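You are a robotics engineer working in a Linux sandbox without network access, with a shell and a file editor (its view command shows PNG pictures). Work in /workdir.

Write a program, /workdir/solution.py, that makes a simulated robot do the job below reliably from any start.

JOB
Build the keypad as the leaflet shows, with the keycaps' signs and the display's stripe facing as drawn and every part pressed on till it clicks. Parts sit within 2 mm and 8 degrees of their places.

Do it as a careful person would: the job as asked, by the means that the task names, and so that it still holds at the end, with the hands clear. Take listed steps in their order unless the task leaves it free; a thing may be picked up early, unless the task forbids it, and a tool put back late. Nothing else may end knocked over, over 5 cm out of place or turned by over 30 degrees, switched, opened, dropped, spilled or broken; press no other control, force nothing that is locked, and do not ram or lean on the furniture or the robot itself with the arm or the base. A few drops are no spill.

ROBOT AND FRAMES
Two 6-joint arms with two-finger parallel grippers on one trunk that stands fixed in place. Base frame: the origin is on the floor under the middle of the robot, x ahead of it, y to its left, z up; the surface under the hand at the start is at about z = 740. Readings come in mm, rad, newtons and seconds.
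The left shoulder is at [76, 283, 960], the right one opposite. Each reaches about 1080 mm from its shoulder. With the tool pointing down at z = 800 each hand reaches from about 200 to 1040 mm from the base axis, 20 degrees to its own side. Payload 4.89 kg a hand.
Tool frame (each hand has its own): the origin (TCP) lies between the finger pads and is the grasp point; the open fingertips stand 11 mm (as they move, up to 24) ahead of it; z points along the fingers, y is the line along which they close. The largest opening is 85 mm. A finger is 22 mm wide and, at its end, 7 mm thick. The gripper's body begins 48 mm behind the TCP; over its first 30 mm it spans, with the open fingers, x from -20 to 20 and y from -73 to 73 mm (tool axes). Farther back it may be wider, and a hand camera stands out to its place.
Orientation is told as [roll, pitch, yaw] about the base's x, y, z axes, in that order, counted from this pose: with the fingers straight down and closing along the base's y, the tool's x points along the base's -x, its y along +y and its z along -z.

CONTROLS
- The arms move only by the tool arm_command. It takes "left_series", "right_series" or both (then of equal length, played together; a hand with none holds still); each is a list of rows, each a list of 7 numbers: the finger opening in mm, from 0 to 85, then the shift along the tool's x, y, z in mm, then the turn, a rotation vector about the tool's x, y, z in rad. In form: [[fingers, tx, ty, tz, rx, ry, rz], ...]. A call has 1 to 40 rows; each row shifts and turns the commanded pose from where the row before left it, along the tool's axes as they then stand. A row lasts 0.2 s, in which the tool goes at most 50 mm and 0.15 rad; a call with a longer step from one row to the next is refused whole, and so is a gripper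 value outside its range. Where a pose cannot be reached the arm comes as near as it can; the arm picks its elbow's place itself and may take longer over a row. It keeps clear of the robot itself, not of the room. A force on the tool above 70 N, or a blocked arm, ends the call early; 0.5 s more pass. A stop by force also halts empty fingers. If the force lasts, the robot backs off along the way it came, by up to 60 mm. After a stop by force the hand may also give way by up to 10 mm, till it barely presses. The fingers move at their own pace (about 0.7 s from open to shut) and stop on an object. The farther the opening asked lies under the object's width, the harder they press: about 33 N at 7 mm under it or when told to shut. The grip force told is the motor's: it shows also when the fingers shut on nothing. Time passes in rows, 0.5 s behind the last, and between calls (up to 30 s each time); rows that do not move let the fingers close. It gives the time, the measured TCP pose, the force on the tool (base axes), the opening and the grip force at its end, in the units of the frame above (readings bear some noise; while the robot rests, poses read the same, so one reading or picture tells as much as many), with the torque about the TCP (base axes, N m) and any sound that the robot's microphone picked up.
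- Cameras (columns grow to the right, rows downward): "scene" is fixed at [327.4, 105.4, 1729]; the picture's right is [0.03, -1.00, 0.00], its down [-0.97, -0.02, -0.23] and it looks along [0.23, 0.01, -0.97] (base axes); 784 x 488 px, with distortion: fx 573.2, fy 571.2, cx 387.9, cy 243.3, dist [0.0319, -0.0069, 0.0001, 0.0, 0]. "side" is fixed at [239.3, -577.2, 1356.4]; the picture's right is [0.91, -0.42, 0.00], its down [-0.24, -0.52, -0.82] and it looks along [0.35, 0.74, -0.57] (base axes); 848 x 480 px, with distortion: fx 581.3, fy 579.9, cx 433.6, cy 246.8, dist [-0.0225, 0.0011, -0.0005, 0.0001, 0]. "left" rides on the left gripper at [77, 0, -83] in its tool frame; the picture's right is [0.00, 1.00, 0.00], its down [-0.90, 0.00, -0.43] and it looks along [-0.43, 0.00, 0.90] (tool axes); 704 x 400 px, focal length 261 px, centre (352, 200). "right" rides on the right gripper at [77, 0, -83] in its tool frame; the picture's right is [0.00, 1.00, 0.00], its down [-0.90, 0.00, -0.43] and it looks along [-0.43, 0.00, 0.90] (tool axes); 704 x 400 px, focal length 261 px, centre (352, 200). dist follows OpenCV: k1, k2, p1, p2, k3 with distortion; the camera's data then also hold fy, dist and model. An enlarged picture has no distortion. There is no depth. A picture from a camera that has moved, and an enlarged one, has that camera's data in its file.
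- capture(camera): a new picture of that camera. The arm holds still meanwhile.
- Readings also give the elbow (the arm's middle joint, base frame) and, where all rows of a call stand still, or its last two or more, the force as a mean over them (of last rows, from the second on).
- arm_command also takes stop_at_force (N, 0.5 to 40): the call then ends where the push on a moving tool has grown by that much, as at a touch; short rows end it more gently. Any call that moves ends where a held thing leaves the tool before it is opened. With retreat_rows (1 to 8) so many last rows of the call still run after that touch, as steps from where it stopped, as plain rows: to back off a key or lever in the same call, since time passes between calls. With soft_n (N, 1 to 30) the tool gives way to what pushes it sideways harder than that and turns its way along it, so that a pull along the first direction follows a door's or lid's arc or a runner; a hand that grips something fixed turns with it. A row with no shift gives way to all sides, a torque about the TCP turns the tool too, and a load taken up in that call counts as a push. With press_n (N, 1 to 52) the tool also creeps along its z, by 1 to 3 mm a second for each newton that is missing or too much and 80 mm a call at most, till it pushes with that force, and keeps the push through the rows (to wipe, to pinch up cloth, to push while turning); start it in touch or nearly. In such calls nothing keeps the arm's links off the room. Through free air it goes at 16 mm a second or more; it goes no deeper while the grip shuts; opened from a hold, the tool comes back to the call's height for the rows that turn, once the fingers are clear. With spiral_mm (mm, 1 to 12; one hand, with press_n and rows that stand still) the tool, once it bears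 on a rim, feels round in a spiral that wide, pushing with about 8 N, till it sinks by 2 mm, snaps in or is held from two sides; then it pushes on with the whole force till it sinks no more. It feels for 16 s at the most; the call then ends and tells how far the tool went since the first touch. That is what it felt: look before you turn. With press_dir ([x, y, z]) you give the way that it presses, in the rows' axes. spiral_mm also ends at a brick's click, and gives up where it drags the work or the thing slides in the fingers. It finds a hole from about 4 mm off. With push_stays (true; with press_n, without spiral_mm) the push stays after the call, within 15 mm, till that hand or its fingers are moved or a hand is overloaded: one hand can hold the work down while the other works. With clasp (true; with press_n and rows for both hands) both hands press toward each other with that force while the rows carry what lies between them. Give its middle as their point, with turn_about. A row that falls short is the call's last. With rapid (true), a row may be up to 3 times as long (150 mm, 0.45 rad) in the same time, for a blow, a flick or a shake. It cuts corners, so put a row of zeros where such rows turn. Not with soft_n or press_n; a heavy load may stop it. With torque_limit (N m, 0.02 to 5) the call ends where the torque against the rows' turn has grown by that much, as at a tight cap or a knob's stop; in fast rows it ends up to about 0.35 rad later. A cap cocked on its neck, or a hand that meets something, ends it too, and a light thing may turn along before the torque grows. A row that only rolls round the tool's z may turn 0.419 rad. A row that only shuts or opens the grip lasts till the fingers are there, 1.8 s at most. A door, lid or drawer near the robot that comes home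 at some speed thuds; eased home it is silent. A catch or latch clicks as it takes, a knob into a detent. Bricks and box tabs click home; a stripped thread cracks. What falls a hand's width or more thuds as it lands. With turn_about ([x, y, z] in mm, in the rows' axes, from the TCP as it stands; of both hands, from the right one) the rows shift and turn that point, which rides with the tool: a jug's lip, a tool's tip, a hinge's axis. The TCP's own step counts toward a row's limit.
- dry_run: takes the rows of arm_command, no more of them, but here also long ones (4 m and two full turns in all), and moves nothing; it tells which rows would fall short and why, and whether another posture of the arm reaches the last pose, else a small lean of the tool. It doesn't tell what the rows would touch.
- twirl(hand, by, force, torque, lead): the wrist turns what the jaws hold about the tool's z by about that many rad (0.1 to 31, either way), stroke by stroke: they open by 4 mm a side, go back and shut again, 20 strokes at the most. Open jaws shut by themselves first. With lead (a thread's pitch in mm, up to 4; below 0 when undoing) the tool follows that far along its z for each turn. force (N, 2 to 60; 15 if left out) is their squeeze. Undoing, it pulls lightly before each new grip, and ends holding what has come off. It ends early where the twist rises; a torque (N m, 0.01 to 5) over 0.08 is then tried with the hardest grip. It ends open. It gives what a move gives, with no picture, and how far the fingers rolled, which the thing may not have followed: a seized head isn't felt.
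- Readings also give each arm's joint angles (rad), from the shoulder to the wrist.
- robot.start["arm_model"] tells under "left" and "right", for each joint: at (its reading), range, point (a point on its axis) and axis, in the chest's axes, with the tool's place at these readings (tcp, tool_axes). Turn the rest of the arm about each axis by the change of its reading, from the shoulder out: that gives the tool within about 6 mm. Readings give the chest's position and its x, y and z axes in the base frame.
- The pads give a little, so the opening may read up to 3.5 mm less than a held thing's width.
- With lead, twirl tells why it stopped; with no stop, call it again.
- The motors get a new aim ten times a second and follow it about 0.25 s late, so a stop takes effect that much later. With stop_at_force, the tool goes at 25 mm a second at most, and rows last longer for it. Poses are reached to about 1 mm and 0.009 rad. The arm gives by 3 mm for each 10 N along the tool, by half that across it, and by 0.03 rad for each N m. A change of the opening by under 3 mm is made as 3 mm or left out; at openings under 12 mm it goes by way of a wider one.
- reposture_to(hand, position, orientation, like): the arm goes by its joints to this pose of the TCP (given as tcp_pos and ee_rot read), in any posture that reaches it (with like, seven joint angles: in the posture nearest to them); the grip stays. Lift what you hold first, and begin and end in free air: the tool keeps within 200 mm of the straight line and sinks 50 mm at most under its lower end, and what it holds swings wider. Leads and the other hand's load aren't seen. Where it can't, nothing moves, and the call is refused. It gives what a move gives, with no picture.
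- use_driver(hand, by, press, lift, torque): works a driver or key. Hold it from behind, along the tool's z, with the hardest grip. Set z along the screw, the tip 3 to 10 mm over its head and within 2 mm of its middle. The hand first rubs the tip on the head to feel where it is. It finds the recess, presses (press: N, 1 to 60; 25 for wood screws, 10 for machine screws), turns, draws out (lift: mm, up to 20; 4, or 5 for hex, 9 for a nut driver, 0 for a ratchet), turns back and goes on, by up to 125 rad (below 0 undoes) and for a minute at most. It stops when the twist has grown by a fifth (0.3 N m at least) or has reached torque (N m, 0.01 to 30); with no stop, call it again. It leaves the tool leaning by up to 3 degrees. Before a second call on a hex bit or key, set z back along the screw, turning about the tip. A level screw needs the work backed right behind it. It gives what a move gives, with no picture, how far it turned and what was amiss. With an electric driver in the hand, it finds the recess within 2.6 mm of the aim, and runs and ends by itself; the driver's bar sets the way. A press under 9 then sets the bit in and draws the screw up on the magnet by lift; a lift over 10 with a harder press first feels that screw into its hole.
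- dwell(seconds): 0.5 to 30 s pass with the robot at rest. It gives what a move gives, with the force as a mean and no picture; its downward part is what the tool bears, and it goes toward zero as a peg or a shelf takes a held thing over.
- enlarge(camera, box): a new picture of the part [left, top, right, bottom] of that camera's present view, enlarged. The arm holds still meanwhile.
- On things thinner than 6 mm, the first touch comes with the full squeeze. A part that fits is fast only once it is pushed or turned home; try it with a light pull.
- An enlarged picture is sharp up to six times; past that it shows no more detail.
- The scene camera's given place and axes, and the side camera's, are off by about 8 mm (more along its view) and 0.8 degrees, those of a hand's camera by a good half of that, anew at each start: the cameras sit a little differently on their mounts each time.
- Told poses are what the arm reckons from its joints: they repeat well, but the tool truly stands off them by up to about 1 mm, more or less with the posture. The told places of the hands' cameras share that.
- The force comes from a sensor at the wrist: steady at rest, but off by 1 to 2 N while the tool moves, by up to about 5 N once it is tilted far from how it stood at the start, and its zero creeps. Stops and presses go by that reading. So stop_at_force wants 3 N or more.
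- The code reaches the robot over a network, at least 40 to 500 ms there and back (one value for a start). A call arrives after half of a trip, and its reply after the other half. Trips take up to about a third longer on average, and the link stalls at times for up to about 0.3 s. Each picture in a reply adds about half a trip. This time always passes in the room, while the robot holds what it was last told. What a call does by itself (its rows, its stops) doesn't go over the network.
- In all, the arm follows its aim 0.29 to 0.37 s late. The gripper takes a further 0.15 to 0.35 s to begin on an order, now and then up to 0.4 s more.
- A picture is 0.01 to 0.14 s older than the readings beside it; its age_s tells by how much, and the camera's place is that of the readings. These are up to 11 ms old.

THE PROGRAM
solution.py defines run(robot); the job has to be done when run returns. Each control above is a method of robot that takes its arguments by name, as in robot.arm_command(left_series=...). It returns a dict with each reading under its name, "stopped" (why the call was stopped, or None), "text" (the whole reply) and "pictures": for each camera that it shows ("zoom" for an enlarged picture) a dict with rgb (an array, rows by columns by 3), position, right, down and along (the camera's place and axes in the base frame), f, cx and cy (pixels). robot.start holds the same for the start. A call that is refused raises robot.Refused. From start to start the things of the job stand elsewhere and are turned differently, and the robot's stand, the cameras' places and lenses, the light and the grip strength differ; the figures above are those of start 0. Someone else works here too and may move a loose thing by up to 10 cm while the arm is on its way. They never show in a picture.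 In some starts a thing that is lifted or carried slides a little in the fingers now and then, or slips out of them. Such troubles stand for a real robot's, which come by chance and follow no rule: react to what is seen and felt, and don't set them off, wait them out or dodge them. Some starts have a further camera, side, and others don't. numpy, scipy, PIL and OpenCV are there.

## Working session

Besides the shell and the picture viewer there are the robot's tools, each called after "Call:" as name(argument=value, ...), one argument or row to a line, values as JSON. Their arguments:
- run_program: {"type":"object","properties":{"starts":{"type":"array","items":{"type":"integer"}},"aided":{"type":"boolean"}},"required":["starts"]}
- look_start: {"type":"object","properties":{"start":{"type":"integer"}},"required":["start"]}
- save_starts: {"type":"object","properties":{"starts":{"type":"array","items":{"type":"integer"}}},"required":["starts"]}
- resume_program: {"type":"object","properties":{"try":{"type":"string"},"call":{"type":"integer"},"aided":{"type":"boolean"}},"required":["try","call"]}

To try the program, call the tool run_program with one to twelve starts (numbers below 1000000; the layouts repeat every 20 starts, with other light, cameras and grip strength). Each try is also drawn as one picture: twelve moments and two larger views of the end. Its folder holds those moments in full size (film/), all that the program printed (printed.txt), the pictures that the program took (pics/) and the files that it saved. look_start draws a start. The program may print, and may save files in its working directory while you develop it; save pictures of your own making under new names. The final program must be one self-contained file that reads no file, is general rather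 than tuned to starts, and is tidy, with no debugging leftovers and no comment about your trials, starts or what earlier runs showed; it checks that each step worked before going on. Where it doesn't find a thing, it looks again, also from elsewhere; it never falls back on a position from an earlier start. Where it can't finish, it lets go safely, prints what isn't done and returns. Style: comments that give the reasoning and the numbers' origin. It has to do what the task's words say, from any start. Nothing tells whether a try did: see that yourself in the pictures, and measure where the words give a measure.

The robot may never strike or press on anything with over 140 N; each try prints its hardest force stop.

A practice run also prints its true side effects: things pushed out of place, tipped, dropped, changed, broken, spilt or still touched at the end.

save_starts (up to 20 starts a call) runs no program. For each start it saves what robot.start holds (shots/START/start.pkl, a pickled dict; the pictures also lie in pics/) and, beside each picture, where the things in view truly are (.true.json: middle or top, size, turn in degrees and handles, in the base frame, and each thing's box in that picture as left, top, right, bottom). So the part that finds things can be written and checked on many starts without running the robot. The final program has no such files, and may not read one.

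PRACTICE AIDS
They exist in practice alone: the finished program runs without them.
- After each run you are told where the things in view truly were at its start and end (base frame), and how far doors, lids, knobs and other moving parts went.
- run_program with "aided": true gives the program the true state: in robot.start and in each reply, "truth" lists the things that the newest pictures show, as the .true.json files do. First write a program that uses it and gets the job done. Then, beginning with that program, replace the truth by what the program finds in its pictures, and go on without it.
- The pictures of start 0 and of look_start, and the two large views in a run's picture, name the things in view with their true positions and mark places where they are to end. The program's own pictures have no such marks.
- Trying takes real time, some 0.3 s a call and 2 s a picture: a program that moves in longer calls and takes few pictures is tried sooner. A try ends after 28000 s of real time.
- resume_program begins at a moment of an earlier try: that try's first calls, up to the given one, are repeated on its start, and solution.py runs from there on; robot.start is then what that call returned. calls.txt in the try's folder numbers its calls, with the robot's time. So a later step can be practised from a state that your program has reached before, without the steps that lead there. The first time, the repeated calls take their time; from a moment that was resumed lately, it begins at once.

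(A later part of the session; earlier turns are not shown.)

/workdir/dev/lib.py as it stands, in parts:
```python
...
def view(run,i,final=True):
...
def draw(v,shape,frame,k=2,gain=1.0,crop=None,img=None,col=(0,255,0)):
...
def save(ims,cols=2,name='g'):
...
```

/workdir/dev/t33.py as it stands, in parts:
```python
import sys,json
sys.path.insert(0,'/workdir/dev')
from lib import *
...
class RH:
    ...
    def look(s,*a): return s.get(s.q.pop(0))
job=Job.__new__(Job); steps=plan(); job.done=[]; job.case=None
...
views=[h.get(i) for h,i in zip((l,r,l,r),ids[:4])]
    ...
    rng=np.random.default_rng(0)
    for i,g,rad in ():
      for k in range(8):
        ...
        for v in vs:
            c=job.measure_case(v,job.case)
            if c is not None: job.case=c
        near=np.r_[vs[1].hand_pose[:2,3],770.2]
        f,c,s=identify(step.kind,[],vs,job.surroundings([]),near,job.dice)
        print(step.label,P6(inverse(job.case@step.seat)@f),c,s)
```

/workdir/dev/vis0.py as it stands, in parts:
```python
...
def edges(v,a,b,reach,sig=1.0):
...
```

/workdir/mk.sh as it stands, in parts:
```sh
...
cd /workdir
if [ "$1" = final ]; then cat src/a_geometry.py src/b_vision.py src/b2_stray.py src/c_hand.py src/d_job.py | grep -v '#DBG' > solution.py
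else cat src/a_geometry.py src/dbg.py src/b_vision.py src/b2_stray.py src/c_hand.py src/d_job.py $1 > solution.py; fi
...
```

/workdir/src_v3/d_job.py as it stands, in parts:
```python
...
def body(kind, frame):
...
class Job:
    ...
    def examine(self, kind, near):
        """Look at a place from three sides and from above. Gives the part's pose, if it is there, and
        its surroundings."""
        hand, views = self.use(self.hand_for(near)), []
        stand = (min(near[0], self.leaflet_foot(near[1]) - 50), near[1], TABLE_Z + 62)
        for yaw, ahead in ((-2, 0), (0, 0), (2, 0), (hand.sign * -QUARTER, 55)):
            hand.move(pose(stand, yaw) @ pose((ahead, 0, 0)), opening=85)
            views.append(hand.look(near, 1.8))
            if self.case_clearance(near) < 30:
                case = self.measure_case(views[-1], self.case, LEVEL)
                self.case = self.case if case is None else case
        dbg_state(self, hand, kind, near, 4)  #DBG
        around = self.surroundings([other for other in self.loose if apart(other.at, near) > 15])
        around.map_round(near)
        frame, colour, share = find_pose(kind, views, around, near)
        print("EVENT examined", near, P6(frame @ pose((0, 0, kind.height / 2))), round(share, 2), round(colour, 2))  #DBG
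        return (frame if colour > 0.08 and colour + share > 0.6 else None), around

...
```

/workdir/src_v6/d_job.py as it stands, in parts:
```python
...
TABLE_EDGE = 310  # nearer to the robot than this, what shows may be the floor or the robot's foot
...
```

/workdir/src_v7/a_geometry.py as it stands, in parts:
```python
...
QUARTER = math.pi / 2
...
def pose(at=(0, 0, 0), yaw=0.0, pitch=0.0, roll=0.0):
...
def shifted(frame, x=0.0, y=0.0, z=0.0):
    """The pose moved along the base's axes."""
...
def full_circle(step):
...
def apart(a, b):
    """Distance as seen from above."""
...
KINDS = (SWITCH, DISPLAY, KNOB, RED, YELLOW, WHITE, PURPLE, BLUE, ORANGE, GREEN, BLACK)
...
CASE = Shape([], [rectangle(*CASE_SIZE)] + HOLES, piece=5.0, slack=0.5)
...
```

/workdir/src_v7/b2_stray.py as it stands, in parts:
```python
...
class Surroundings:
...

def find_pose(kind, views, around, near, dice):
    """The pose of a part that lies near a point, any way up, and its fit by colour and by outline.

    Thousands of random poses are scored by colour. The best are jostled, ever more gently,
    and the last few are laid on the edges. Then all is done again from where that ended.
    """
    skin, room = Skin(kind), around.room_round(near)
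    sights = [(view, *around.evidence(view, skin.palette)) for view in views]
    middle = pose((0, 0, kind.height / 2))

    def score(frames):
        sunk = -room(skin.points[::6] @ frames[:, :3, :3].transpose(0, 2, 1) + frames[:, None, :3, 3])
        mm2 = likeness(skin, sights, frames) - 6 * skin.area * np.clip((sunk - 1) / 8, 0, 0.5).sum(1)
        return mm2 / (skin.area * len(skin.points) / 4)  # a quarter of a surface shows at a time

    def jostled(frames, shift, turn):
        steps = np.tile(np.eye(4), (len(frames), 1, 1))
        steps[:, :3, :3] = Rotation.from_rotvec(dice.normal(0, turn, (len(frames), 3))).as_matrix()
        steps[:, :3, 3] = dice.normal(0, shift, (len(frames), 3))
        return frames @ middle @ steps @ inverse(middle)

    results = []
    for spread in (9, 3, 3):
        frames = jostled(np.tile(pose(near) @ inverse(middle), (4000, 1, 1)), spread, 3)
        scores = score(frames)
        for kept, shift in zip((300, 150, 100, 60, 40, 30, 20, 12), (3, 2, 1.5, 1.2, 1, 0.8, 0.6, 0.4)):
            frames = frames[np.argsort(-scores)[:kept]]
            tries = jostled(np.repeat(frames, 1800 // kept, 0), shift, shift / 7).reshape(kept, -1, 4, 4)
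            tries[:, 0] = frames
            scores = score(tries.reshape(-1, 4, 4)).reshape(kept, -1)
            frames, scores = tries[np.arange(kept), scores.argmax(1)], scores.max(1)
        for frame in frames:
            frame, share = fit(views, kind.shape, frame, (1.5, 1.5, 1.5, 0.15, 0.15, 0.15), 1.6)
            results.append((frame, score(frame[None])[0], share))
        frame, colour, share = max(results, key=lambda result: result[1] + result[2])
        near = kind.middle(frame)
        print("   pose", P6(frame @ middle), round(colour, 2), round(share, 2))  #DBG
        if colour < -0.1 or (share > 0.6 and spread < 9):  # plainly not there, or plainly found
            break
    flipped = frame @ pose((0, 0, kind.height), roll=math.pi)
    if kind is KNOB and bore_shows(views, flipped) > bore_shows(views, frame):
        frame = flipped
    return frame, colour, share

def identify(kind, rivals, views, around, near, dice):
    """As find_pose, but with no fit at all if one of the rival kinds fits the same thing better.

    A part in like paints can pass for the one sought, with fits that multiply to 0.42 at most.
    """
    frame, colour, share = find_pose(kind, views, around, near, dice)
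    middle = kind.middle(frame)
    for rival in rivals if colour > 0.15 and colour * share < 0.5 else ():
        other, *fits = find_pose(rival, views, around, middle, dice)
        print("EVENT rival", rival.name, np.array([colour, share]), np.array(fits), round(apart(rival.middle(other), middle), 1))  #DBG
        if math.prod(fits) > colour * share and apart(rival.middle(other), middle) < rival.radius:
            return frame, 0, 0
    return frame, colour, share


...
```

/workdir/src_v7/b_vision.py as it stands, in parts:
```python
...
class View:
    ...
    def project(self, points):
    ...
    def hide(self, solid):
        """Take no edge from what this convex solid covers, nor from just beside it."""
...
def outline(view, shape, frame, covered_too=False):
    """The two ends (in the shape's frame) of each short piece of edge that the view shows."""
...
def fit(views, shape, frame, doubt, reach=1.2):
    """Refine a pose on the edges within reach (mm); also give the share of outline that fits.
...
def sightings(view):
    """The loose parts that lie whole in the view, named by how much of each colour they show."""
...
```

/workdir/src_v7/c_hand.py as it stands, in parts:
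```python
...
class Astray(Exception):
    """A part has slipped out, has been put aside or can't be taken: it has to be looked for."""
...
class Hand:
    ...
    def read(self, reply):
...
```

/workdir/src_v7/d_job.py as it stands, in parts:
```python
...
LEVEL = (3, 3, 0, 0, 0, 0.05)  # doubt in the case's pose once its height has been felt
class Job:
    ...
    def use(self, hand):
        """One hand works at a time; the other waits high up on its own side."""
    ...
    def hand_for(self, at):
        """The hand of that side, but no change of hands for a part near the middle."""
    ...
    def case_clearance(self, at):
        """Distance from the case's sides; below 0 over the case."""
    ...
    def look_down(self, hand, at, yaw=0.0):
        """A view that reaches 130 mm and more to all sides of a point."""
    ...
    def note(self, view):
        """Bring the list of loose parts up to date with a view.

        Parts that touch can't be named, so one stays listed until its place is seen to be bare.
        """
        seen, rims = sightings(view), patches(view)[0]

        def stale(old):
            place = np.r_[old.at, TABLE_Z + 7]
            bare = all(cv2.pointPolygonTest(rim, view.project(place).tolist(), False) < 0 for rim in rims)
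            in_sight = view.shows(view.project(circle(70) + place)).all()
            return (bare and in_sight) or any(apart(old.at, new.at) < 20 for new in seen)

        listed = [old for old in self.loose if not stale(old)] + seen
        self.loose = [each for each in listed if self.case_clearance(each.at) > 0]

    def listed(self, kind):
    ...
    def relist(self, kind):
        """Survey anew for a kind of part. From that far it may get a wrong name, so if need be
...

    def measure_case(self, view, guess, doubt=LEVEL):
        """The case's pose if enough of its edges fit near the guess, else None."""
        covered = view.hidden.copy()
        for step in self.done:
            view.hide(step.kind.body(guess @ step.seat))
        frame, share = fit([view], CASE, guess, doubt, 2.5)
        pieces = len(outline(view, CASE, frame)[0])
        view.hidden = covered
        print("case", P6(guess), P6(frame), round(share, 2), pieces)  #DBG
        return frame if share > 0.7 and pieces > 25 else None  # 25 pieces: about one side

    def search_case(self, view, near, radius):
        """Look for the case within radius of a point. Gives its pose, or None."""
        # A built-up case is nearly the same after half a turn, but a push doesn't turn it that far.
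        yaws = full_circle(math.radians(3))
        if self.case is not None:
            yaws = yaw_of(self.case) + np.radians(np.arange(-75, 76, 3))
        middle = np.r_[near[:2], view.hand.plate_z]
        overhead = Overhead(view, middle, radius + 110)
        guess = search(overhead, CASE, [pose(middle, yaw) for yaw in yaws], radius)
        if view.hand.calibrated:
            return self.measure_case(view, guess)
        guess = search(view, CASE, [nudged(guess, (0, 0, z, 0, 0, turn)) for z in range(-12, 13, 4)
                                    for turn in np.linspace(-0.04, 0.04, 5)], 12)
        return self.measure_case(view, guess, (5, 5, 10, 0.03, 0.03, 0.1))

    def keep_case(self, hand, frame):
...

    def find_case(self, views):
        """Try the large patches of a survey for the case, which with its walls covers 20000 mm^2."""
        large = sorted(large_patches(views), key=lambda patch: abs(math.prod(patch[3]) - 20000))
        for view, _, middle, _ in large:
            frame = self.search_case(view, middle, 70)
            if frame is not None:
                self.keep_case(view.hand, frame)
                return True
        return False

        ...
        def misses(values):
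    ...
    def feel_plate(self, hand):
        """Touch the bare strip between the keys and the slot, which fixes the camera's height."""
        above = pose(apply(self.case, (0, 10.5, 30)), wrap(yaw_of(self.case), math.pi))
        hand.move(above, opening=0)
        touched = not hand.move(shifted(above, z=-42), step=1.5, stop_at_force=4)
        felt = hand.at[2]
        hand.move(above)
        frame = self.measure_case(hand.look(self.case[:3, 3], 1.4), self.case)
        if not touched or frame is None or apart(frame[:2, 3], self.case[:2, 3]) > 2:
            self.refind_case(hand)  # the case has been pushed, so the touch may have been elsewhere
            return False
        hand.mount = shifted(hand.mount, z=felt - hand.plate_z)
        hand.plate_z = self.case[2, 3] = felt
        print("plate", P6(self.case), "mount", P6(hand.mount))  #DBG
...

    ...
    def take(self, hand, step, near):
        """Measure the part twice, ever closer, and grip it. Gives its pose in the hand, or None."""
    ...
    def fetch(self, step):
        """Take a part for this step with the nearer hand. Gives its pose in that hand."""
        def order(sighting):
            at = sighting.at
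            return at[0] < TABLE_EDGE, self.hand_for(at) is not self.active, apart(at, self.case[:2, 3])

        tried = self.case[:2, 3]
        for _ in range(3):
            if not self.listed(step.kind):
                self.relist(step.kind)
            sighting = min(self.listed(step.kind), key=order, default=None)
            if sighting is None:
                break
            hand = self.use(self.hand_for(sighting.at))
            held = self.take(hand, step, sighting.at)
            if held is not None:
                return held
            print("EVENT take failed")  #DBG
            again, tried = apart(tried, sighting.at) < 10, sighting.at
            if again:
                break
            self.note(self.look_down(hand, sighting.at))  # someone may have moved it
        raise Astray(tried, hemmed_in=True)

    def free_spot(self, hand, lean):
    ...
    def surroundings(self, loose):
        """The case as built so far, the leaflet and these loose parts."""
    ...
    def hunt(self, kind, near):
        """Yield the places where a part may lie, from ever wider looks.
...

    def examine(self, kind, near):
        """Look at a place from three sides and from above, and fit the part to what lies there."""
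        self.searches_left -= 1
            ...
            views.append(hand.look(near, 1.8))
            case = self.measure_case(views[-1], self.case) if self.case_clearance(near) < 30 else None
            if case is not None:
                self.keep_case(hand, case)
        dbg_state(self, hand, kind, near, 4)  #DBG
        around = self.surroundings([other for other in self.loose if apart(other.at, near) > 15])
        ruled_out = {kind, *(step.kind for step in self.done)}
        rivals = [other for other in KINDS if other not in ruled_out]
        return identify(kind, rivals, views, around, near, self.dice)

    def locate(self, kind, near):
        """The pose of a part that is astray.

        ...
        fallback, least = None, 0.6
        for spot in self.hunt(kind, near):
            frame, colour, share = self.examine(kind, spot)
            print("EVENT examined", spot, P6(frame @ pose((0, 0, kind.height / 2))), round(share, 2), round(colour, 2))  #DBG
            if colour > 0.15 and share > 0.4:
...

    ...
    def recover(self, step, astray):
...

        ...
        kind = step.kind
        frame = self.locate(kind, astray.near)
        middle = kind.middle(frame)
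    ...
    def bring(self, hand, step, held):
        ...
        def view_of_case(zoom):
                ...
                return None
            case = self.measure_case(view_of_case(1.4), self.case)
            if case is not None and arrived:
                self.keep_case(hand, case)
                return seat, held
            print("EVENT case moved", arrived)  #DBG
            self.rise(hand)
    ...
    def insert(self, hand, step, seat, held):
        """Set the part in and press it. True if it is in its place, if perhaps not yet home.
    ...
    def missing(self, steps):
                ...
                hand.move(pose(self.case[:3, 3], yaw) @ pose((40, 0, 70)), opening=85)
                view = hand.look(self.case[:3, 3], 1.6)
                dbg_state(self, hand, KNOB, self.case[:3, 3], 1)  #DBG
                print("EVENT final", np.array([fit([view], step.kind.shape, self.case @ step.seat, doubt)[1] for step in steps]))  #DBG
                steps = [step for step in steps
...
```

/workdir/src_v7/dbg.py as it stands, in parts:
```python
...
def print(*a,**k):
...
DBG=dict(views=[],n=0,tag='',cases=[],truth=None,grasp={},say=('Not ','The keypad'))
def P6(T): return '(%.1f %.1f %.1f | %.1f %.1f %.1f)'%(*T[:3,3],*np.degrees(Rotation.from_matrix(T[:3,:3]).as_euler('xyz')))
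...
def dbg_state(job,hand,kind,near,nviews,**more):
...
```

```bash
cd /workdir; n=$(grep -n "EVENT take failed" runs/042_start314/log.txt | head -1 | cut -d: -f1); grep "^\[(" runs/042_start314/log.txt; sed -n "$((n-12)),$((n+260))p" runs/042_start314/log.txt | grep -v "^   #[0-9]* [lr] \|^case\|^   pose" | cut -c1-260 | head -90; echo; grep "EVENT\|=====" runs/042_start319/log.txt | grep -v rival | cut -c1-200
```

```text
[('black keycap', [364.0, -79.0]), ('blue keycap', [540.0, -180.0]), ('display', [670.0, 367.0]), ('green keycap', [470.0, 152.0]), ('knob', [439.0, 16.0]), ('knob', [651.0, -173.0]), ('orange keycap', [625.0, 180.0]), ('purple keycap', [587.0, -269.0]), ('red keycap', [558.0, -124.0]), ('switch', [474.0, 66.0]), ('switch', [516.0, 185.0]), ('switch', [523.0, 249.0]), ('switch', [580.0, 295.0]), ('switch', [583.0, -85.0]), ('switch', [656.0, 226.0]), ('switch', [733.0, 6.0]), ('switch', [751.0, 53.0]), ('white keycap', [730.0, 141.0]), ('yellow keycap', [719.0, -190.0])]
===== red keycap
   #251 view 50
wide [('red keycap', array([ 556.71, -123.27])), ('blue keycap', array([ 538.73, -178.14]))]
first (557.8 -123.4 739.9 | 0.0 0.0 76.2) 0.95 clear 18.5
   #254 view 51
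second (557.8 -123.4 739.9 | 0.0 0.0 76.2) 0.0
EVENT take failed
   #257 view 52
   #259 view 53
wide [('red keycap', array([582.39, -73.65]))]
first (583.5 -73.7 739.9 | 0.0 0.0 73.0) 1.0 clear 24.2
   #262 view 54
second (583.3 -73.8 739.9 | 0.0 0.0 72.6) 1.0
   #270 view 55
held (-0.6 0.0 -5.1 | 0.3 -0.2 90.0) (-0.6 0.0 -5.1 | 0.3 -0.2 89.6) 1.0
   #271 view 56
touch (0.1 -0.1 1.2 | 0.5 -0.2 0.3)
pressed (-0.2 -0.2 -0.3 | 0.5 0.2 0.3) 0
===== yellow keycap
   #283 view 57
wide [('yellow keycap', array([ 717.35, -189.89]))]
first (718.4 -189.8 739.9 | 0.0 0.0 -157.8) 0.98 clear 30.6
   #286 view 58
second (718.5 -190.0 739.9 | 0.0 0.0 -157.6) 1.0
   #292 view 59
held (0.1 0.0 -5.6 | 0.1 -0.1 -89.9) (0.1 -0.0 -5.6 | 0.1 -0.1 -90.2) 1.0
   #293 view 60
touch (-0.4 -0.3 1.2 | 0.0 -0.2 -0.4)
pressed (0.0 -0.1 -0.0 | 0.0 -0.2 -0.4) 0
===== white keycap
   #306 view 61
wide [('white keycap', array([730.07, 141.93]))]
first (731.1 141.9 740.0 | 0.0 0.0 15.7) 0.97 clear 42.9
   #309 view 62
second (731.3 142.2 740.0 | 0.0 0.0 15.7) 1.0
   #316 view 63
held (-0.1 0.0 -5.7 | 0.1 0.1 0.0) (-0.1 0.4 -5.7 | 0.1 0.1 0.5) 0.98
   #317 view 64
touch (-0.0 0.0 0.9 | 0.2 0.1 0.4)
pressed (-0.4 0.1 -0.2 | 0.3 0.1 0.4) 0
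===== purple keycap
   #330 view 65
wide [('purple keycap', array([ 585.67, -268.45]))]
first (586.7 -268.4 739.9 | 0.0 0.0 124.3) 1.0 clear 73.1
   #333 view 66
second (586.7 -268.7 739.9 | 0.0 0.0 124.2) 1.0
   #341 view 67
held (0.0 0.0 -5.3 | -0.0 0.1 179.5) (-0.6 -0.0 -5.3 | -0.0 0.1 179.8) 1.0
   #342 view 68
touch (-0.1 -0.0 1.8 | -0.1 -0.0 0.3)
pressed (0.2 -0.4 0.6 | 0.0 -0.1 0.3) 0
===== blue keycap
   #355 view 69
wide [('blue keycap', array([ 538.32, -179.24]))]
first (539.4 -179.2 739.9 | 0.0 0.0 -22.8) 1.0 clear 81.2
   #358 view 70
second (539.5 -179.3 739.9 | 0.0 0.0 -22.9) 1.0
   #364 view 71
held (0.1 0.0 -5.1 | -0.3 0.0 0.2) (0.4 -0.1 -5.1 | -0.3 -0.0 -0.2) 1.0
   #365 view 72
touch (-0.0 0.1 0.8 | -0.2 0.3 -0.5)
pressed (0.2 -0.1 -0.4 | -0.0 0.1 -0.5) 0
===== orange keycap
   #380 view 73
wide [('orange keycap', array([624.97, 181.92]))]
first (626.2 180.9 740.0 | 0.0 0.0 -173.2) 1.0 clear 23.8
   #383 view 74
second (626.0 180.8 740.0 | 0.0 0.0 -173.3) 1.0
   #390 view 75
held (0.1 0.0 -5.5 | -0.1 0.1 90.4) (0.4 0.2 -5.5 | -0.1 0.1 90.1) 1.0
   #391 view 76
touch (-0.3 -0.2 1.1 | 0.0 0.3 -0.3)
pressed (-0.3 -0.4 -0.5 | -0.3 0.0 -0.3) 0
===== green keycap
   #403 view 77
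wide [('green keycap', array([469.45, 152.84]))]
first (470.7 151.8 740.0 | 0.0 0.0 -178.9) 1.0 clear 33.9
   #406 view 78
second (470.9 151.8 740.0 | 0.0 0.0 -178.9) 1.0
   #413 view 79
held (-0.3 0.0 -5.3 | -0.4 -0.1 179.8) (-0.4 0.3 -5.3 | -0.4 -0.1 -179.9) 1.0
   #414 view 80
touch (-0.0 0.0 1.1 | -0.4 0.3 0.1)
pressed (0.1 -0.2 0.1 | -0.4 0.3 0.1) 0
===== black keycap
   #426 view 81
wide []
first (524.5 112.8 740.0 | 0.0 0.0 24.5) 0.18 clear -5.0
EVENT take failed
   #428 view 82

===== switch 1
===== switch 2
===== switch 3
===== switch 4
===== switch 5
===== switch 6
===== switch 7
EVENT lost [589.5  16.5 789.6]
EVENT examined [700. 164. 748.] (702.6 166.3 746.5 | -128.3 -1.2 -41.1) 0.66 0.51
EVENT push (685.6 156.5 751.7 | 0.0 0.0 30.0) (709.9 170.5 751.7 | 0.0 0.0 30.0) -4.5
EVENT examined [708. 168. 748.] (708.3 168.7 746.8 | -119.8 0.0 -41.9) 0.78 0.51
EVENT push (690.7 158.5 751.6 | 0.0 0.0 30.0) (714.9 172.5 751.6 | 0.0 0.0 30.0) -4.5
EVENT examined [716. 172. 748.] (715.7 173.8 746.3 | -119.8 -0.5 -42.9) 0.73 0.55
EVENT push (734.3 173.8 753.2 | 0.0 0.0 0.0) (706.3 173.8 753.2 | 0.0 0.0 0.0) -4.0
EVENT examined [704. 176. 748.] (706.0 174.7 746.7 | -178.9 80.4 -140.5) 0.79 0.44
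EVENT snatch (705.6 175.0 745.7 | 9.6 0.0 128.4) 9.3 [ 0.    0.    8.    0.5  -1.    0.49  2.46 -5.77 10.  ] 15.0 2.5
EVENT put down (640.0 180.0 740.0 | 0.0 0.0 -90.0) 7.0 7.2
EVENT examined [640. 180. 748.] (639.5 180.4 746.9 | 178.4 80.1 -3.1) 0.82 0.47
EVENT snatch (635.5 180.5 742.9 | -0.3 0.0 -1.5) 2.0 [ 0.   65.    1.83 -4.   -4.    0.67  2.84 -0.36 10.  ] 15.5 2.8
EVENT put down (600.0 180.0 740.0 | 0.0 65.0 90.0) 3.8 11.5
EVENT examined [600. 192. 748.] (600.0 192.4 747.2 | 0.5 0.8 -0.4) 0.86 0.5
===== switch 8
===== display
===== red keycap
===== yellow keycap
===== white keycap
===== purple keycap
===== blue keycap
===== orange keycap
===== green keycap
===== black keycap
===== left knob
===== right knob
EVENT final [0.92 1.   0.96 0.95 0.98 0.94 0.81 0.83 0.98 0.74 0.85]
```

```bash
cd /workdir; n=$(grep -n "===== black" runs/042_start314/log.txt | head -1 | cut -d: -f1); sed -n "$((n)),$((n+200))p" runs/042_start314/log.txt | grep -v "^   #[0-9]* [lr] \|^case\|^   pose\|view" | cut -c1-330 | head -24; cat > dev/t34.py <<'E'
import sys
sys.path.insert(0,'/workdir/dev')
from lib import *
ims=[]
for i in (77,81,82,83):
    v=view('042_start314',i); im=draw(v,None,None,k=1)
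    for s in sightings(v):
        p=v.project(np.r_[s.at,747]).astype(int); cv2.putText(im,s.kind.name[:5],tuple(map(int,p)),0,.5,(0,0,255),1); print(i,s.kind.name,s.at)
    ims.append(im)
save(ims)
E
python3 dev/t34.py
```

```text
===== black keycap
wide []
first (524.5 112.8 740.0 | 0.0 0.0 24.5) 0.18 clear -5.0
EVENT take failed
wide []
EVENT take failed
suspects [(0.14, array([556. ,  44. , 770.6]))]
EVENT examined [556.   44.  770.6] (558.6 44.7 767.5 | -77.0 8.1 -67.9) 0.31 -0.06
EVENT examined [526.51 110.39 748.  ] (519.9 107.8 748.2 | -97.8 9.6 23.3) 0.2 -0.5
suspects [(0.03, array([584. ,  76. , 770.6])), (-0.01, array([556. ,  48. , 770.6])), (-0.62, array([240., 148., 748.])), (-0.78, array([ 240., -132.,  748.])), (-0.97, array([240., 384., 748.]))]
EVENT examined [584.   76.  770.6] (581.6 86.1 769.1 | -43.2 84.4 -107.1) 0.4 -0.06
EVENT examined [556.   48.  770.6] (555.3 44.5 777.2 | -166.2 80.9 -142.3) 0.31 -0.09
EVENT rival knob [0.56 0.16] [-0.12  0.1 ] 41.4
EVENT examined [240. 148. 748.] (206.1 166.4 757.4 | -109.9 -9.3 68.3) 0.16 0.56
EVENT rival knob [0.18 0.14] [-0.48  0.11] 3.5
EVENT examined [ 240. -132.  748.] (229.9 -128.0 754.0 | -109.1 21.1 45.2) 0.14 0.18
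EVENT rival knob [1.11 0.23] [-0.01  0.35] 16.6
EVENT examined [240. 384. 748.] (212.1 380.0 748.9 | -8.1 -43.7 158.3) 0.23 1.11
EVENT examined [526.51 110.39 748.  ] (518.3 106.7 749.9 | -48.7 77.9 -114.9) 0.23 -0.5
suspects [(0.37, array([364., -80., 748.])), (0.05, array([556. ,  44. , 770.6])), (-0.65, array([244., 148., 748.])), (-0.67, array([244., 172., 748.])), (-0.69, array([244., 248., 748.])), (-0.76, array([ 240., -124.,  748.]))]
EVENT examined [364. -80. 748.] (362.8 -77.7 745.2 | -1.5 -0.9 -179.9) 0.98 0.73
EVENT snatch (362.7 -77.2 742.2 | 0.9 0.0 90.1) 0.6 [ 0.   -1.47  0.    0.5  -3.    0.61  1.99 -0.93 10.  ] 17.9 2.0
EVENT put down (400.0 -80.0 739.9 | 0.0 1.5 -90.0) 2.4 2.0
set at (401.1 -80.3 740.2 | 0.0 -0.7 0.4) 0.27580664646810416
77 green keycap [469.45 152.84]
82 knob [435.46  13.83]
```

View /workdir/view/g.png

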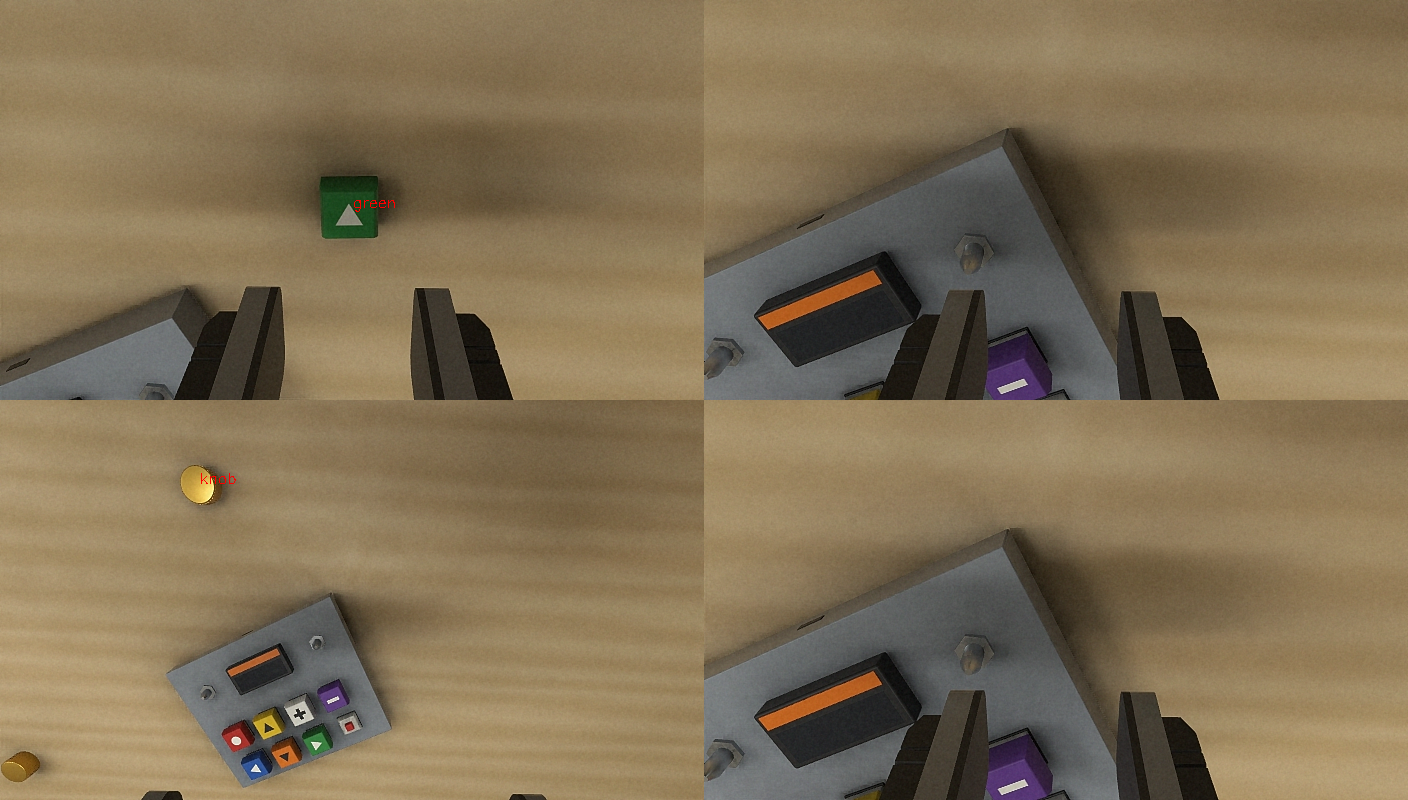

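```bash
cd /workdir; cp -r src src_v8; python3 - <<'E'
def sub(path,pairs):
    s=open(path).read()
    for a,b in pairs:
        assert s.count(a)==1,(s.count(a),a)
        s=s.replace(a,b)
    open(path,'w').write(s)
sub('src/d_job.py',[
('''        self.loose = [each for each in listed if self.case_clearance(each.at) > 0]
''','''        # No part's middle gets within 7 mm of the case, but a shaded wall can look like one.
        self.loose = [each for each in listed if self.case_clearance(each.at) > 5]
'''),
('''    def measure_case(self, view, guess, doubt=LEVEL):
        """The case's pose if enough of its edges fit near the guess, else None."""
        covered = view.hidden.copy()
        for step in self.done:
            view.hide(step.kind.body(guess @ step.seat))
        frame, share = fit([view], CASE, guess, doubt, 2.5)
        pieces = len(outline(view, CASE, frame)[0])
        view.hidden = covered
        print("case", P6(guess), P6(frame), round(share, 2), pieces)  #DBG
        return frame if share > 0.7 and pieces > 25 else None  # 25 pieces: about one side
''','''    def measure_case(self, view, guesses, doubt=LEVEL):
        """The case's pose near the guess where its edges fit best, or None if too few of them fit."""
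        best, least, covered = None, 0.7, view.hidden
        for guess in guesses:
            view.hidden = covered.copy()
            for step in self.done:
                view.hide(step.kind.body(guess @ step.seat))
            frame, share = fit([view], CASE, guess, doubt, 2.5)
            if share > least and len(outline(view, CASE, frame)[0]) > 25:  # 25 pieces: about one side
                best, least = frame, share
        view.hidden = covered
        print("case", P6(guess), P6(frame if best is None else best), round(share if best is None else least, 2))  #DBG
        return best
'''),
('''        if view.hand.calibrated:
            return self.measure_case(view, guess)
''','''        if view.hand.calibrated:  # the search goes in steps of 4 to 6 mm, more than a fit reaches
            aside = itertools.product((0, -3.5, 3.5), repeat=2)
            return self.measure_case(view, [shifted(guess, x, y) for x, y in aside])
'''),
('''self.measure_case(view, guess, (5, 5, 10, 0.03, 0.03, 0.1))''','''self.measure_case(view, [guess], (5, 5, 10, 0.03, 0.03, 0.1))'''),
('''    def find_case(self, views):
''','''    def follow_case(self, view):
        """Bring the case's pose up to date. False if the view doesn't show it about where it was."""
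        frame = self.measure_case(view, [self.case])
        if frame is not None:
            self.keep_case(view.hand, frame)
        return frame is not None

    def find_case(self, views):
'''),
('''self.measure_case(hand.look(self.case[:3, 3], 1.4), self.case)''','''self.measure_case(hand.look(self.case[:3, 3], 1.4), [self.case])'''),
('''            case = self.measure_case(views[-1], self.case) if self.case_clearance(near) < 30 else None
            if case is not None:
                self.keep_case(hand, case)
''','''            if self.case_clearance(near) < 30:
                self.follow_case(views[-1])
'''),
('''            case = self.measure_case(view_of_case(1.4), self.case)
            if case is not None and arrived:
                self.keep_case(hand, case)
                return seat, held
''','''            if arrived and self.follow_case(view_of_case(1.4)):
                return seat, held
'''),
('''                view = hand.look(self.case[:3, 3], 1.6)
''','''                view = hand.look(self.case[:3, 3], 1.6)
                self.follow_case(view)
'''),
('''        def order(sighting):
            at = sighting.at
            return at[0] < TABLE_EDGE, self.hand_for(at) is not self.active, apart(at, self.case[:2, 3])

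        tried = self.case[:2, 3]
        for _ in range(3):
            if not self.listed(step.kind):
                self.relist(step.kind)
            sighting = min(self.listed(step.kind), key=order, default=None)
            if sighting is None:
                break
            hand = self.use(self.hand_for(sighting.at))
            held = self.take(hand, step, sighting.at)
            if held is not None:
                return held
            print("EVENT take failed")  #DBG
            again, tried = apart(tried, sighting.at) < 10, sighting.at
            if again:
                break
            self.note(self.look_down(hand, sighting.at))  # someone may have moved it
        raise Astray(tried, hemmed_in=True)
''','''        def misses(at):
            return sum(apart(at, place) < 10 for place in failed)

        def order(at):
            return (misses(at) + 1.5 * (at[0] < TABLE_EDGE), self.hand_for(at) is not self.active,
                    apart(at, self.case[:2, 3]))

        near, failed = self.case[:2, 3], []
        for _ in range(5):
            if not self.listed(step.kind):
                self.relist(step.kind)
            near = min((sighting.at for sighting in self.listed(step.kind)), key=order, default=near)
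            if not self.listed(step.kind) or misses(near) > 1:
                break
            hand = self.use(self.hand_for(near))
            held = self.take(hand, step, near)
            if held is not None:
                return held
            print("EVENT take failed")  #DBG
            failed.append(near)
            self.note(self.look_down(hand, near))  # someone may have moved it
        raise Astray(near, hemmed_in=True)
'''),
('''    def examine(self, kind, near):
''','''    def examine(self, step, near):
'''),
('''        dbg_state(self, hand, kind, near, 4)  #DBG
''','''        dbg_state(self, hand, step.kind, near, 4)  #DBG
'''),
('''        ruled_out = {kind, *(step.kind for step in self.done)}
        rivals = [other for other in KINDS if other not in ruled_out]
        return identify(kind, rivals, views, around, near, self.dice)

    def locate(self, kind, near):
''','''        ruled_out = {each.kind for each in (step, *self.done)}
        rivals = [other for other in KINDS if other not in ruled_out]
        # On the plate a pale part shows too little colour for a random search to be sure of its pose.
        seat = self.case @ step.seat
        likely = [seat @ pose((0, 0, z), turn) for z in (0, 2.5) for turn in full_circle(QUARTER)
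                  if apart(near, seat[:3, 3]) < 15]
        return identify(step.kind, rivals, views, around, near, self.dice, likely)

    def locate(self, step, near):
'''),
('''        for spot in self.hunt(kind, near):
            frame, colour, share = self.examine(kind, spot)
            print("EVENT examined", spot, P6(frame @ pose((0, 0, kind.height / 2))),''','''        for spot in self.hunt(step.kind, near):
            frame, colour, share = self.examine(step, spot)
            print("EVENT examined", spot, P6(frame @ pose((0, 0, step.kind.height / 2))),'''),
('''self.locate(kind, astray.near)''','''self.locate(step, astray.near)'''),
])
sub('src/b2_stray.py',[
('''def find_pose(kind, views, around, near, dice):''','''def find_pose(kind, views, around, near, dice, likely=()):'''),
('''    and the last few are laid on the edges. Then all is done again from where that ended.
''','''    and the last few are laid on the edges, as are the likely poses that are given. Then all is
    done again from where that ended.
'''),
('''    results = []
    for spread in (9, 3, 3):
''','''    def laid(frame):
        frame, share = fit(views, kind.shape, frame, (1.5, 1.5, 1.5, 0.15, 0.15, 0.15), 1.6)
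        return frame, score(frame[None])[0], share

    results = [laid(frame) for frame in likely]
    for spread in (9, 3, 3):
'''),
('''        for frame in frames:
            frame, share = fit(views, kind.shape, frame, (1.5, 1.5, 1.5, 0.15, 0.15, 0.15), 1.6)
            results.append((frame, score(frame[None])[0], share))
''','''        results += [laid(frame) for frame in frames]
'''),
('''def identify(kind, rivals, views, around, near, dice):''','''def identify(kind, rivals, views, around, near, dice, likely):'''),
('''    frame, colour, share = find_pose(kind, views, around, near, dice)
    middle''','''    frame, colour, share = find_pose(kind, views, around, near, dice, likely)
    middle'''),
])
E
grep -n "measure_case\|locate(\|examine(\|identify(" src/*.py | cut -c1-170; ./mk.sh; cat src/x_inject.py src/x_misname.py src/x_offset.py
python3 - <<'E'
s=open('/workdir/dev/t33.py').read()
s=s.replace("for i,g,rad in ():","for i,g,rad in ((643,25,140),(653,85,140)):")
s=s.replace("job.measure_case(v,job.case)","job.measure_case(v,[job.case])")
s=s.replace("identify(step.kind,[],vs,job.surroundings([]),near,job.dice)","identify(step.kind,[],vs,job.surroundings([]),near,job.dice,[job.case@step.seat@pose((0,0,z),t) for z in (0,2.5) for t in full_circle(QUARTER)])")
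open('/workdir/dev/t33.py','w').write(s)
E
time python3 dev/t33.py 041_start300 | sed -n '/-----/,$p' | awk '/-----/{n++} n==1 || /^white/'
```

```text
src/b2_stray.py:202:def identify(kind, rivals, views, around, near, dice, likely):
src/d_job.py:158:    def measure_case(self, view, guesses, doubt=LEVEL):
src/d_job.py:183:            return self.measure_case(view, [shifted(guess, x, y) for x, y in aside])
src/d_job.py:186:        return self.measure_case(view, [guess], (5, 5, 10, 0.03, 0.03, 0.1))
src/d_job.py:193:        frame = self.measure_case(view, [self.case])
src/d_job.py:265:        frame = self.measure_case(hand.look(self.case[:3, 3], 1.4), [self.case])
src/d_job.py:450:    def examine(self, step, near):
src/d_job.py:471:        return identify(step.kind, rivals, views, around, near, self.dice, likely)
src/d_job.py:473:    def locate(self, step, near):
src/d_job.py:481:            frame, colour, share = self.examine(step, spot)
src/d_job.py:554:        frame = self.locate(step, astray.near)

_bring, _run, _RNG, _SEEN = Job.bring, run, [None], set()
def bring(job, hand, step, held):
    rng = _RNG[0]
    if step.label not in _SEEN and rng.random() < (0.3 if step.kind is SWITCH else 0.8):
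        _SEEN.add(step.label)
        job.rise(hand)
        goal = job.case @ job.best_seat(hand, step, held)[1] @ inverse(held)
        way = goal[:2, 3] - hand.at[:2]
        d = way / np.linalg.norm(way)
        spot = goal[:2, 3] - d * min(rng.uniform(0, 90), np.linalg.norm(way))
        yaw = yaw_of(goal) + rng.uniform(-.4, .4)
        hand.move(pose((*(spot - 45 * d), TRAVEL_Z), yaw), step=25)
        hand.holding = False
        hand.move(pose((*(spot + 5 * d), TRAVEL_Z), yaw), step=rng.uniform(5, 14), opening=hand.gap + 8)
        print("EVENT lost inject")
        raise Astray(hand.at)
    _SEEN.add(step.label)
    return _bring(job, hand, step, held)
Job.bring = bring
def run(robot):
    _RNG[0] = np.random.default_rng(int(robot.start["pictures"]["scene"]["rgb"].sum()) % 100000)
    _run(robot)
    print("The keypad: end")

_sightings = sightings
def sightings(view):
    found = _sightings(view)
    if view.hand_pose[2, 3] > 1000:
        for each in found:
            if each.kind is YELLOW: each.kind = KNOB
            if each.kind is SWITCH and each.at[1] > 250: each.kind = WHITE
    return found

_insert, _RNG = Job.insert, np.random.default_rng(5)
def insert(job, hand, step, seat, held):
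    angle, size = _RNG.uniform(0, 6.28), _RNG.uniform(1.2, 2.0)
    print("EVENT offset", round(size, 1))
    return _insert(job, hand, step, seat, shifted(held, size * math.cos(angle), size * math.sin(angle)))
Job.insert = insert
-----
case (518.8 -8.7 759.2 | 0.0 0.0 179.1) (515.2 -12.1 759.2 | 0.0 0.0 179.0) 1.0
case (518.8 -8.9 759.2 | 0.0 0.0 179.1) (515.2 -12.1 759.2 | 0.0 0.0 179.0) 1.0
case (519.5 -8.0 759.2 | 0.0 0.0 178.9) (515.2 -12.1 759.2 | 0.0 0.0 179.0) 1.0
case (521.9 -9.0 759.2 | 0.0 0.0 179.0) (515.2 -12.1 759.2 | 0.0 0.0 179.0) 1.0
case (521.3 -8.7 759.2 | 0.0 0.0 178.8) (515.2 -12.1 759.2 | 0.0 0.0 179.0) 1.0
case (522.3 -8.9 759.2 | 0.0 0.0 178.9) (515.2 -12.1 759.2 | 0.0 0.0 179.0) 1.0
case (518.9 -8.0 759.2 | 0.0 0.0 179.0) (515.2 -12.1 759.2 | 0.0 0.0 179.0) 1.0
case (519.5 -9.0 759.2 | 0.0 0.0 179.1) (515.2 -12.1 759.2 | 0.0 0.0 179.0) 1.0
case (519.2 -8.5 759.2 | 0.0 0.0 178.9) (515.3 -12.2 759.2 | 0.0 0.0 179.0) 1.0
case (522.1 -8.9 759.2 | 0.0 0.0 179.0) (515.4 -12.2 759.2 | 0.0 0.0 179.0) 1.0
case (522.1 -8.7 759.2 | 0.0 0.0 179.0) (515.4 -12.2 759.2 | 0.0 0.0 179.0) 1.0
case (519.0 -8.5 759.2 | 0.0 0.0 179.1) (515.3 -12.2 759.2 | 0.0 0.0 179.0) 1.0
case (522.3 -8.7 759.2 | 0.0 0.0 179.2) (515.3 -12.2 759.2 | 0.0 0.0 179.0) 1.0
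case (519.6 -9.4 759.2 | 0.0 0.0 179.3) (515.3 -12.2 759.2 | 0.0 0.0 179.0) 1.0
case (519.5 -8.1 759.2 | 0.0 0.0 179.1) (515.3 -12.2 759.2 | 0.0 0.0 179.0) 1.0
case (518.5 -7.7 759.2 | 0.0 0.0 179.4) (515.3 -12.2 759.2 | 0.0 0.0 179.0) 1.0
white keycap (0.1 0.0 0.2 | -0.3 -1.3 90.1) 0.3783280453209226 0.71484375
white keycap (0.2 0.1 0.1 | 0.1 0.3 -179.9) 0.38115253780733566 0.8671875
white keycap (0.0 -0.0 0.1 | -0.0 0.7 -90.3) 0.37969935641902514 0.8203125
white keycap (0.1 0.1 0.3 | -0.2 -0.1 90.0) 0.3475254430281157 0.91796875
white keycap (0.3 -0.1 -0.0 | -0.9 -0.3 90.0) 0.39508504878245576 0.8046875
white keycap (0.1 0.1 0.0 | 0.4 1.0 -90.2) 0.34871573349481055 0.8521400778210116
white keycap (0.1 0.2 0.2 | -0.1 -0.1 0.1) 0.36335877339596334 0.9221789883268483
white keycap (-0.1 0.2 0.2 | -0.4 1.1 -90.2) 0.3083258837637275 0.85546875
white keycap (0.3 0.1 0.2 | 0.3 -0.6 0.1) 0.3908822287566558 0.796875
white keycap (0.5 0.1 0.3 | 0.2 1.1 -179.8) 0.2532160373862921 0.9066147859922179
white keycap (0.1 0.0 0.3 | 0.2 0.1 0.1) 0.28752068555843224 0.8132295719844358
real	1m13.983s
user	1m49.030s
sys	0m3.892s
```

```bash
cd /workdir; diff <(cat src_v8/d_job.py) src/d_job.py | head -150; cat > src/x_alarm.py <<'E'

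_missing = Job.missing
def missing(job, steps):
    _missing(job, steps)
    print("EVENT alarm for all")
    return list(steps)
Job.missing = missing
E
./mk.sh src/x_alarm.py; ls runs | tail -2
```

```text
134c134,135
<         self.loose = [each for each in listed if self.case_clearance(each.at) > 0]
---
>         # No part's middle gets within 7 mm of the case, but a shaded wall can look like one.
>         self.loose = [each for each in listed if self.case_clearance(each.at) > 5]
157,163c158,167
<     def measure_case(self, view, guess, doubt=LEVEL):
<         """The case's pose if enough of its edges fit near the guess, else None."""
<         covered = view.hidden.copy()
<         for step in self.done:
<             view.hide(step.kind.body(guess @ step.seat))
<         frame, share = fit([view], CASE, guess, doubt, 2.5)
<         pieces = len(outline(view, CASE, frame)[0])
---
>     def measure_case(self, view, guesses, doubt=LEVEL):
>         """The case's pose near the guess where its edges fit best, or None if too few of them fit."""
>         best, least, covered = None, 0.7, view.hidden
>         for guess in guesses:
>             view.hidden = covered.copy()
>             for step in self.done:
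>                 view.hide(step.kind.body(guess @ step.seat))
>             frame, share = fit([view], CASE, guess, doubt, 2.5)
>             if share > least and len(outline(view, CASE, frame)[0]) > 25:  # 25 pieces: about one side
>                 best, least = frame, share
165,166c169,170
<         print("case", P6(guess), P6(frame), round(share, 2), pieces)  #DBG
<         return frame if share > 0.7 and pieces > 25 else None  # 25 pieces: about one side
---
>         print("case", P6(guess), P6(frame if best is None else best), round(share if best is None else least, 2))  #DBG
>         return best
177,178c181,183
<         if view.hand.calibrated:
<             return self.measure_case(view, guess)
---
>         if view.hand.calibrated:  # the search goes in steps of 4 to 6 mm, more than a fit reaches
>             aside = itertools.product((0, -3.5, 3.5), repeat=2)
>             return self.measure_case(view, [shifted(guess, x, y) for x, y in aside])
181c186
<         return self.measure_case(view, guess, (5, 5, 10, 0.03, 0.03, 0.1))
---
>         return self.measure_case(view, [guess], (5, 5, 10, 0.03, 0.03, 0.1))
185a191,197
>     def follow_case(self, view):
>         """Bring the case's pose up to date. False if the view doesn't show it about where it was."""
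>         frame = self.measure_case(view, [self.case])
>         if frame is not None:
>             self.keep_case(view.hand, frame)
>         return frame is not None
> 
253c265
<         frame = self.measure_case(hand.look(self.case[:3, 3], 1.4), self.case)
---
>         frame = self.measure_case(hand.look(self.case[:3, 3], 1.4), [self.case])
332,334c344,345
<         def order(sighting):
<             at = sighting.at
<             return at[0] < TABLE_EDGE, self.hand_for(at) is not self.active, apart(at, self.case[:2, 3])
---
>         def misses(at):
>             return sum(apart(at, place) < 10 for place in failed)
336,337c347,352
<         tried = self.case[:2, 3]
<         for _ in range(3):
---
>         def order(at):
>             return (misses(at) + 1.5 * (at[0] < TABLE_EDGE), self.hand_for(at) is not self.active,
>                     apart(at, self.case[:2, 3]))
> 
>         near, failed = self.case[:2, 3], []
>         for _ in range(5):
340,341c355,356
<             sighting = min(self.listed(step.kind), key=order, default=None)
<             if sighting is None:
---
>             near = min((sighting.at for sighting in self.listed(step.kind)), key=order, default=near)
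>             if not self.listed(step.kind) or misses(near) > 1:
343,344c358,359
<             hand = self.use(self.hand_for(sighting.at))
<             held = self.take(hand, step, sighting.at)
---
>             hand = self.use(self.hand_for(near))
>             held = self.take(hand, step, near)
348,352c363,365
<             again, tried = apart(tried, sighting.at) < 10, sighting.at
<             if again:
<                 break
<             self.note(self.look_down(hand, sighting.at))  # someone may have moved it
<         raise Astray(tried, hemmed_in=True)
---
>             failed.append(near)
>             self.note(self.look_down(hand, near))  # someone may have moved it
>         raise Astray(near, hemmed_in=True)
437c450
<     def examine(self, kind, near):
---
>     def examine(self, step, near):
448,451c461,463
<             case = self.measure_case(views[-1], self.case) if self.case_clearance(near) < 30 else None
<             if case is not None:
<                 self.keep_case(hand, case)
<         dbg_state(self, hand, kind, near, 4)  #DBG
---
>             if self.case_clearance(near) < 30:
>                 self.follow_case(views[-1])
>         dbg_state(self, hand, step.kind, near, 4)  #DBG
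453c465
<         ruled_out = {kind, *(step.kind for step in self.done)}
---
>         ruled_out = {each.kind for each in (step, *self.done)}
455c467,471
<         return identify(kind, rivals, views, around, near, self.dice)
---
>         # On the plate a pale part shows too little colour for a random search to be sure of its pose.
>         seat = self.case @ step.seat
>         likely = [seat @ pose((0, 0, z), turn) for z in (0, 2.5) for turn in full_circle(QUARTER)
>                   if apart(near, seat[:3, 3]) < 15]
>         return identify(step.kind, rivals, views, around, near, self.dice, likely)
457c473
<     def locate(self, kind, near):
---
>     def locate(self, step, near):
464,466c480,482
<         for spot in self.hunt(kind, near):
<             frame, colour, share = self.examine(kind, spot)
<             print("EVENT examined", spot, P6(frame @ pose((0, 0, kind.height / 2))), round(share, 2), round(colour, 2))  #DBG
---
>         for spot in self.hunt(step.kind, near):
>             frame, colour, share = self.examine(step, spot)
>             print("EVENT examined", spot, P6(frame @ pose((0, 0, step.kind.height / 2))), round(share, 2), round(colour, 2))  #DBG
538c554
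<         frame = self.locate(kind, astray.near)
---
>         frame = self.locate(step, astray.near)
597,599c613
<             case = self.measure_case(view_of_case(1.4), self.case)
<             if case is not None and arrived:
<                 self.keep_case(hand, case)
---
>             if arrived and self.follow_case(view_of_case(1.4)):
689a704
>                 self.follow_case(view)
042_start318
042_start319
```

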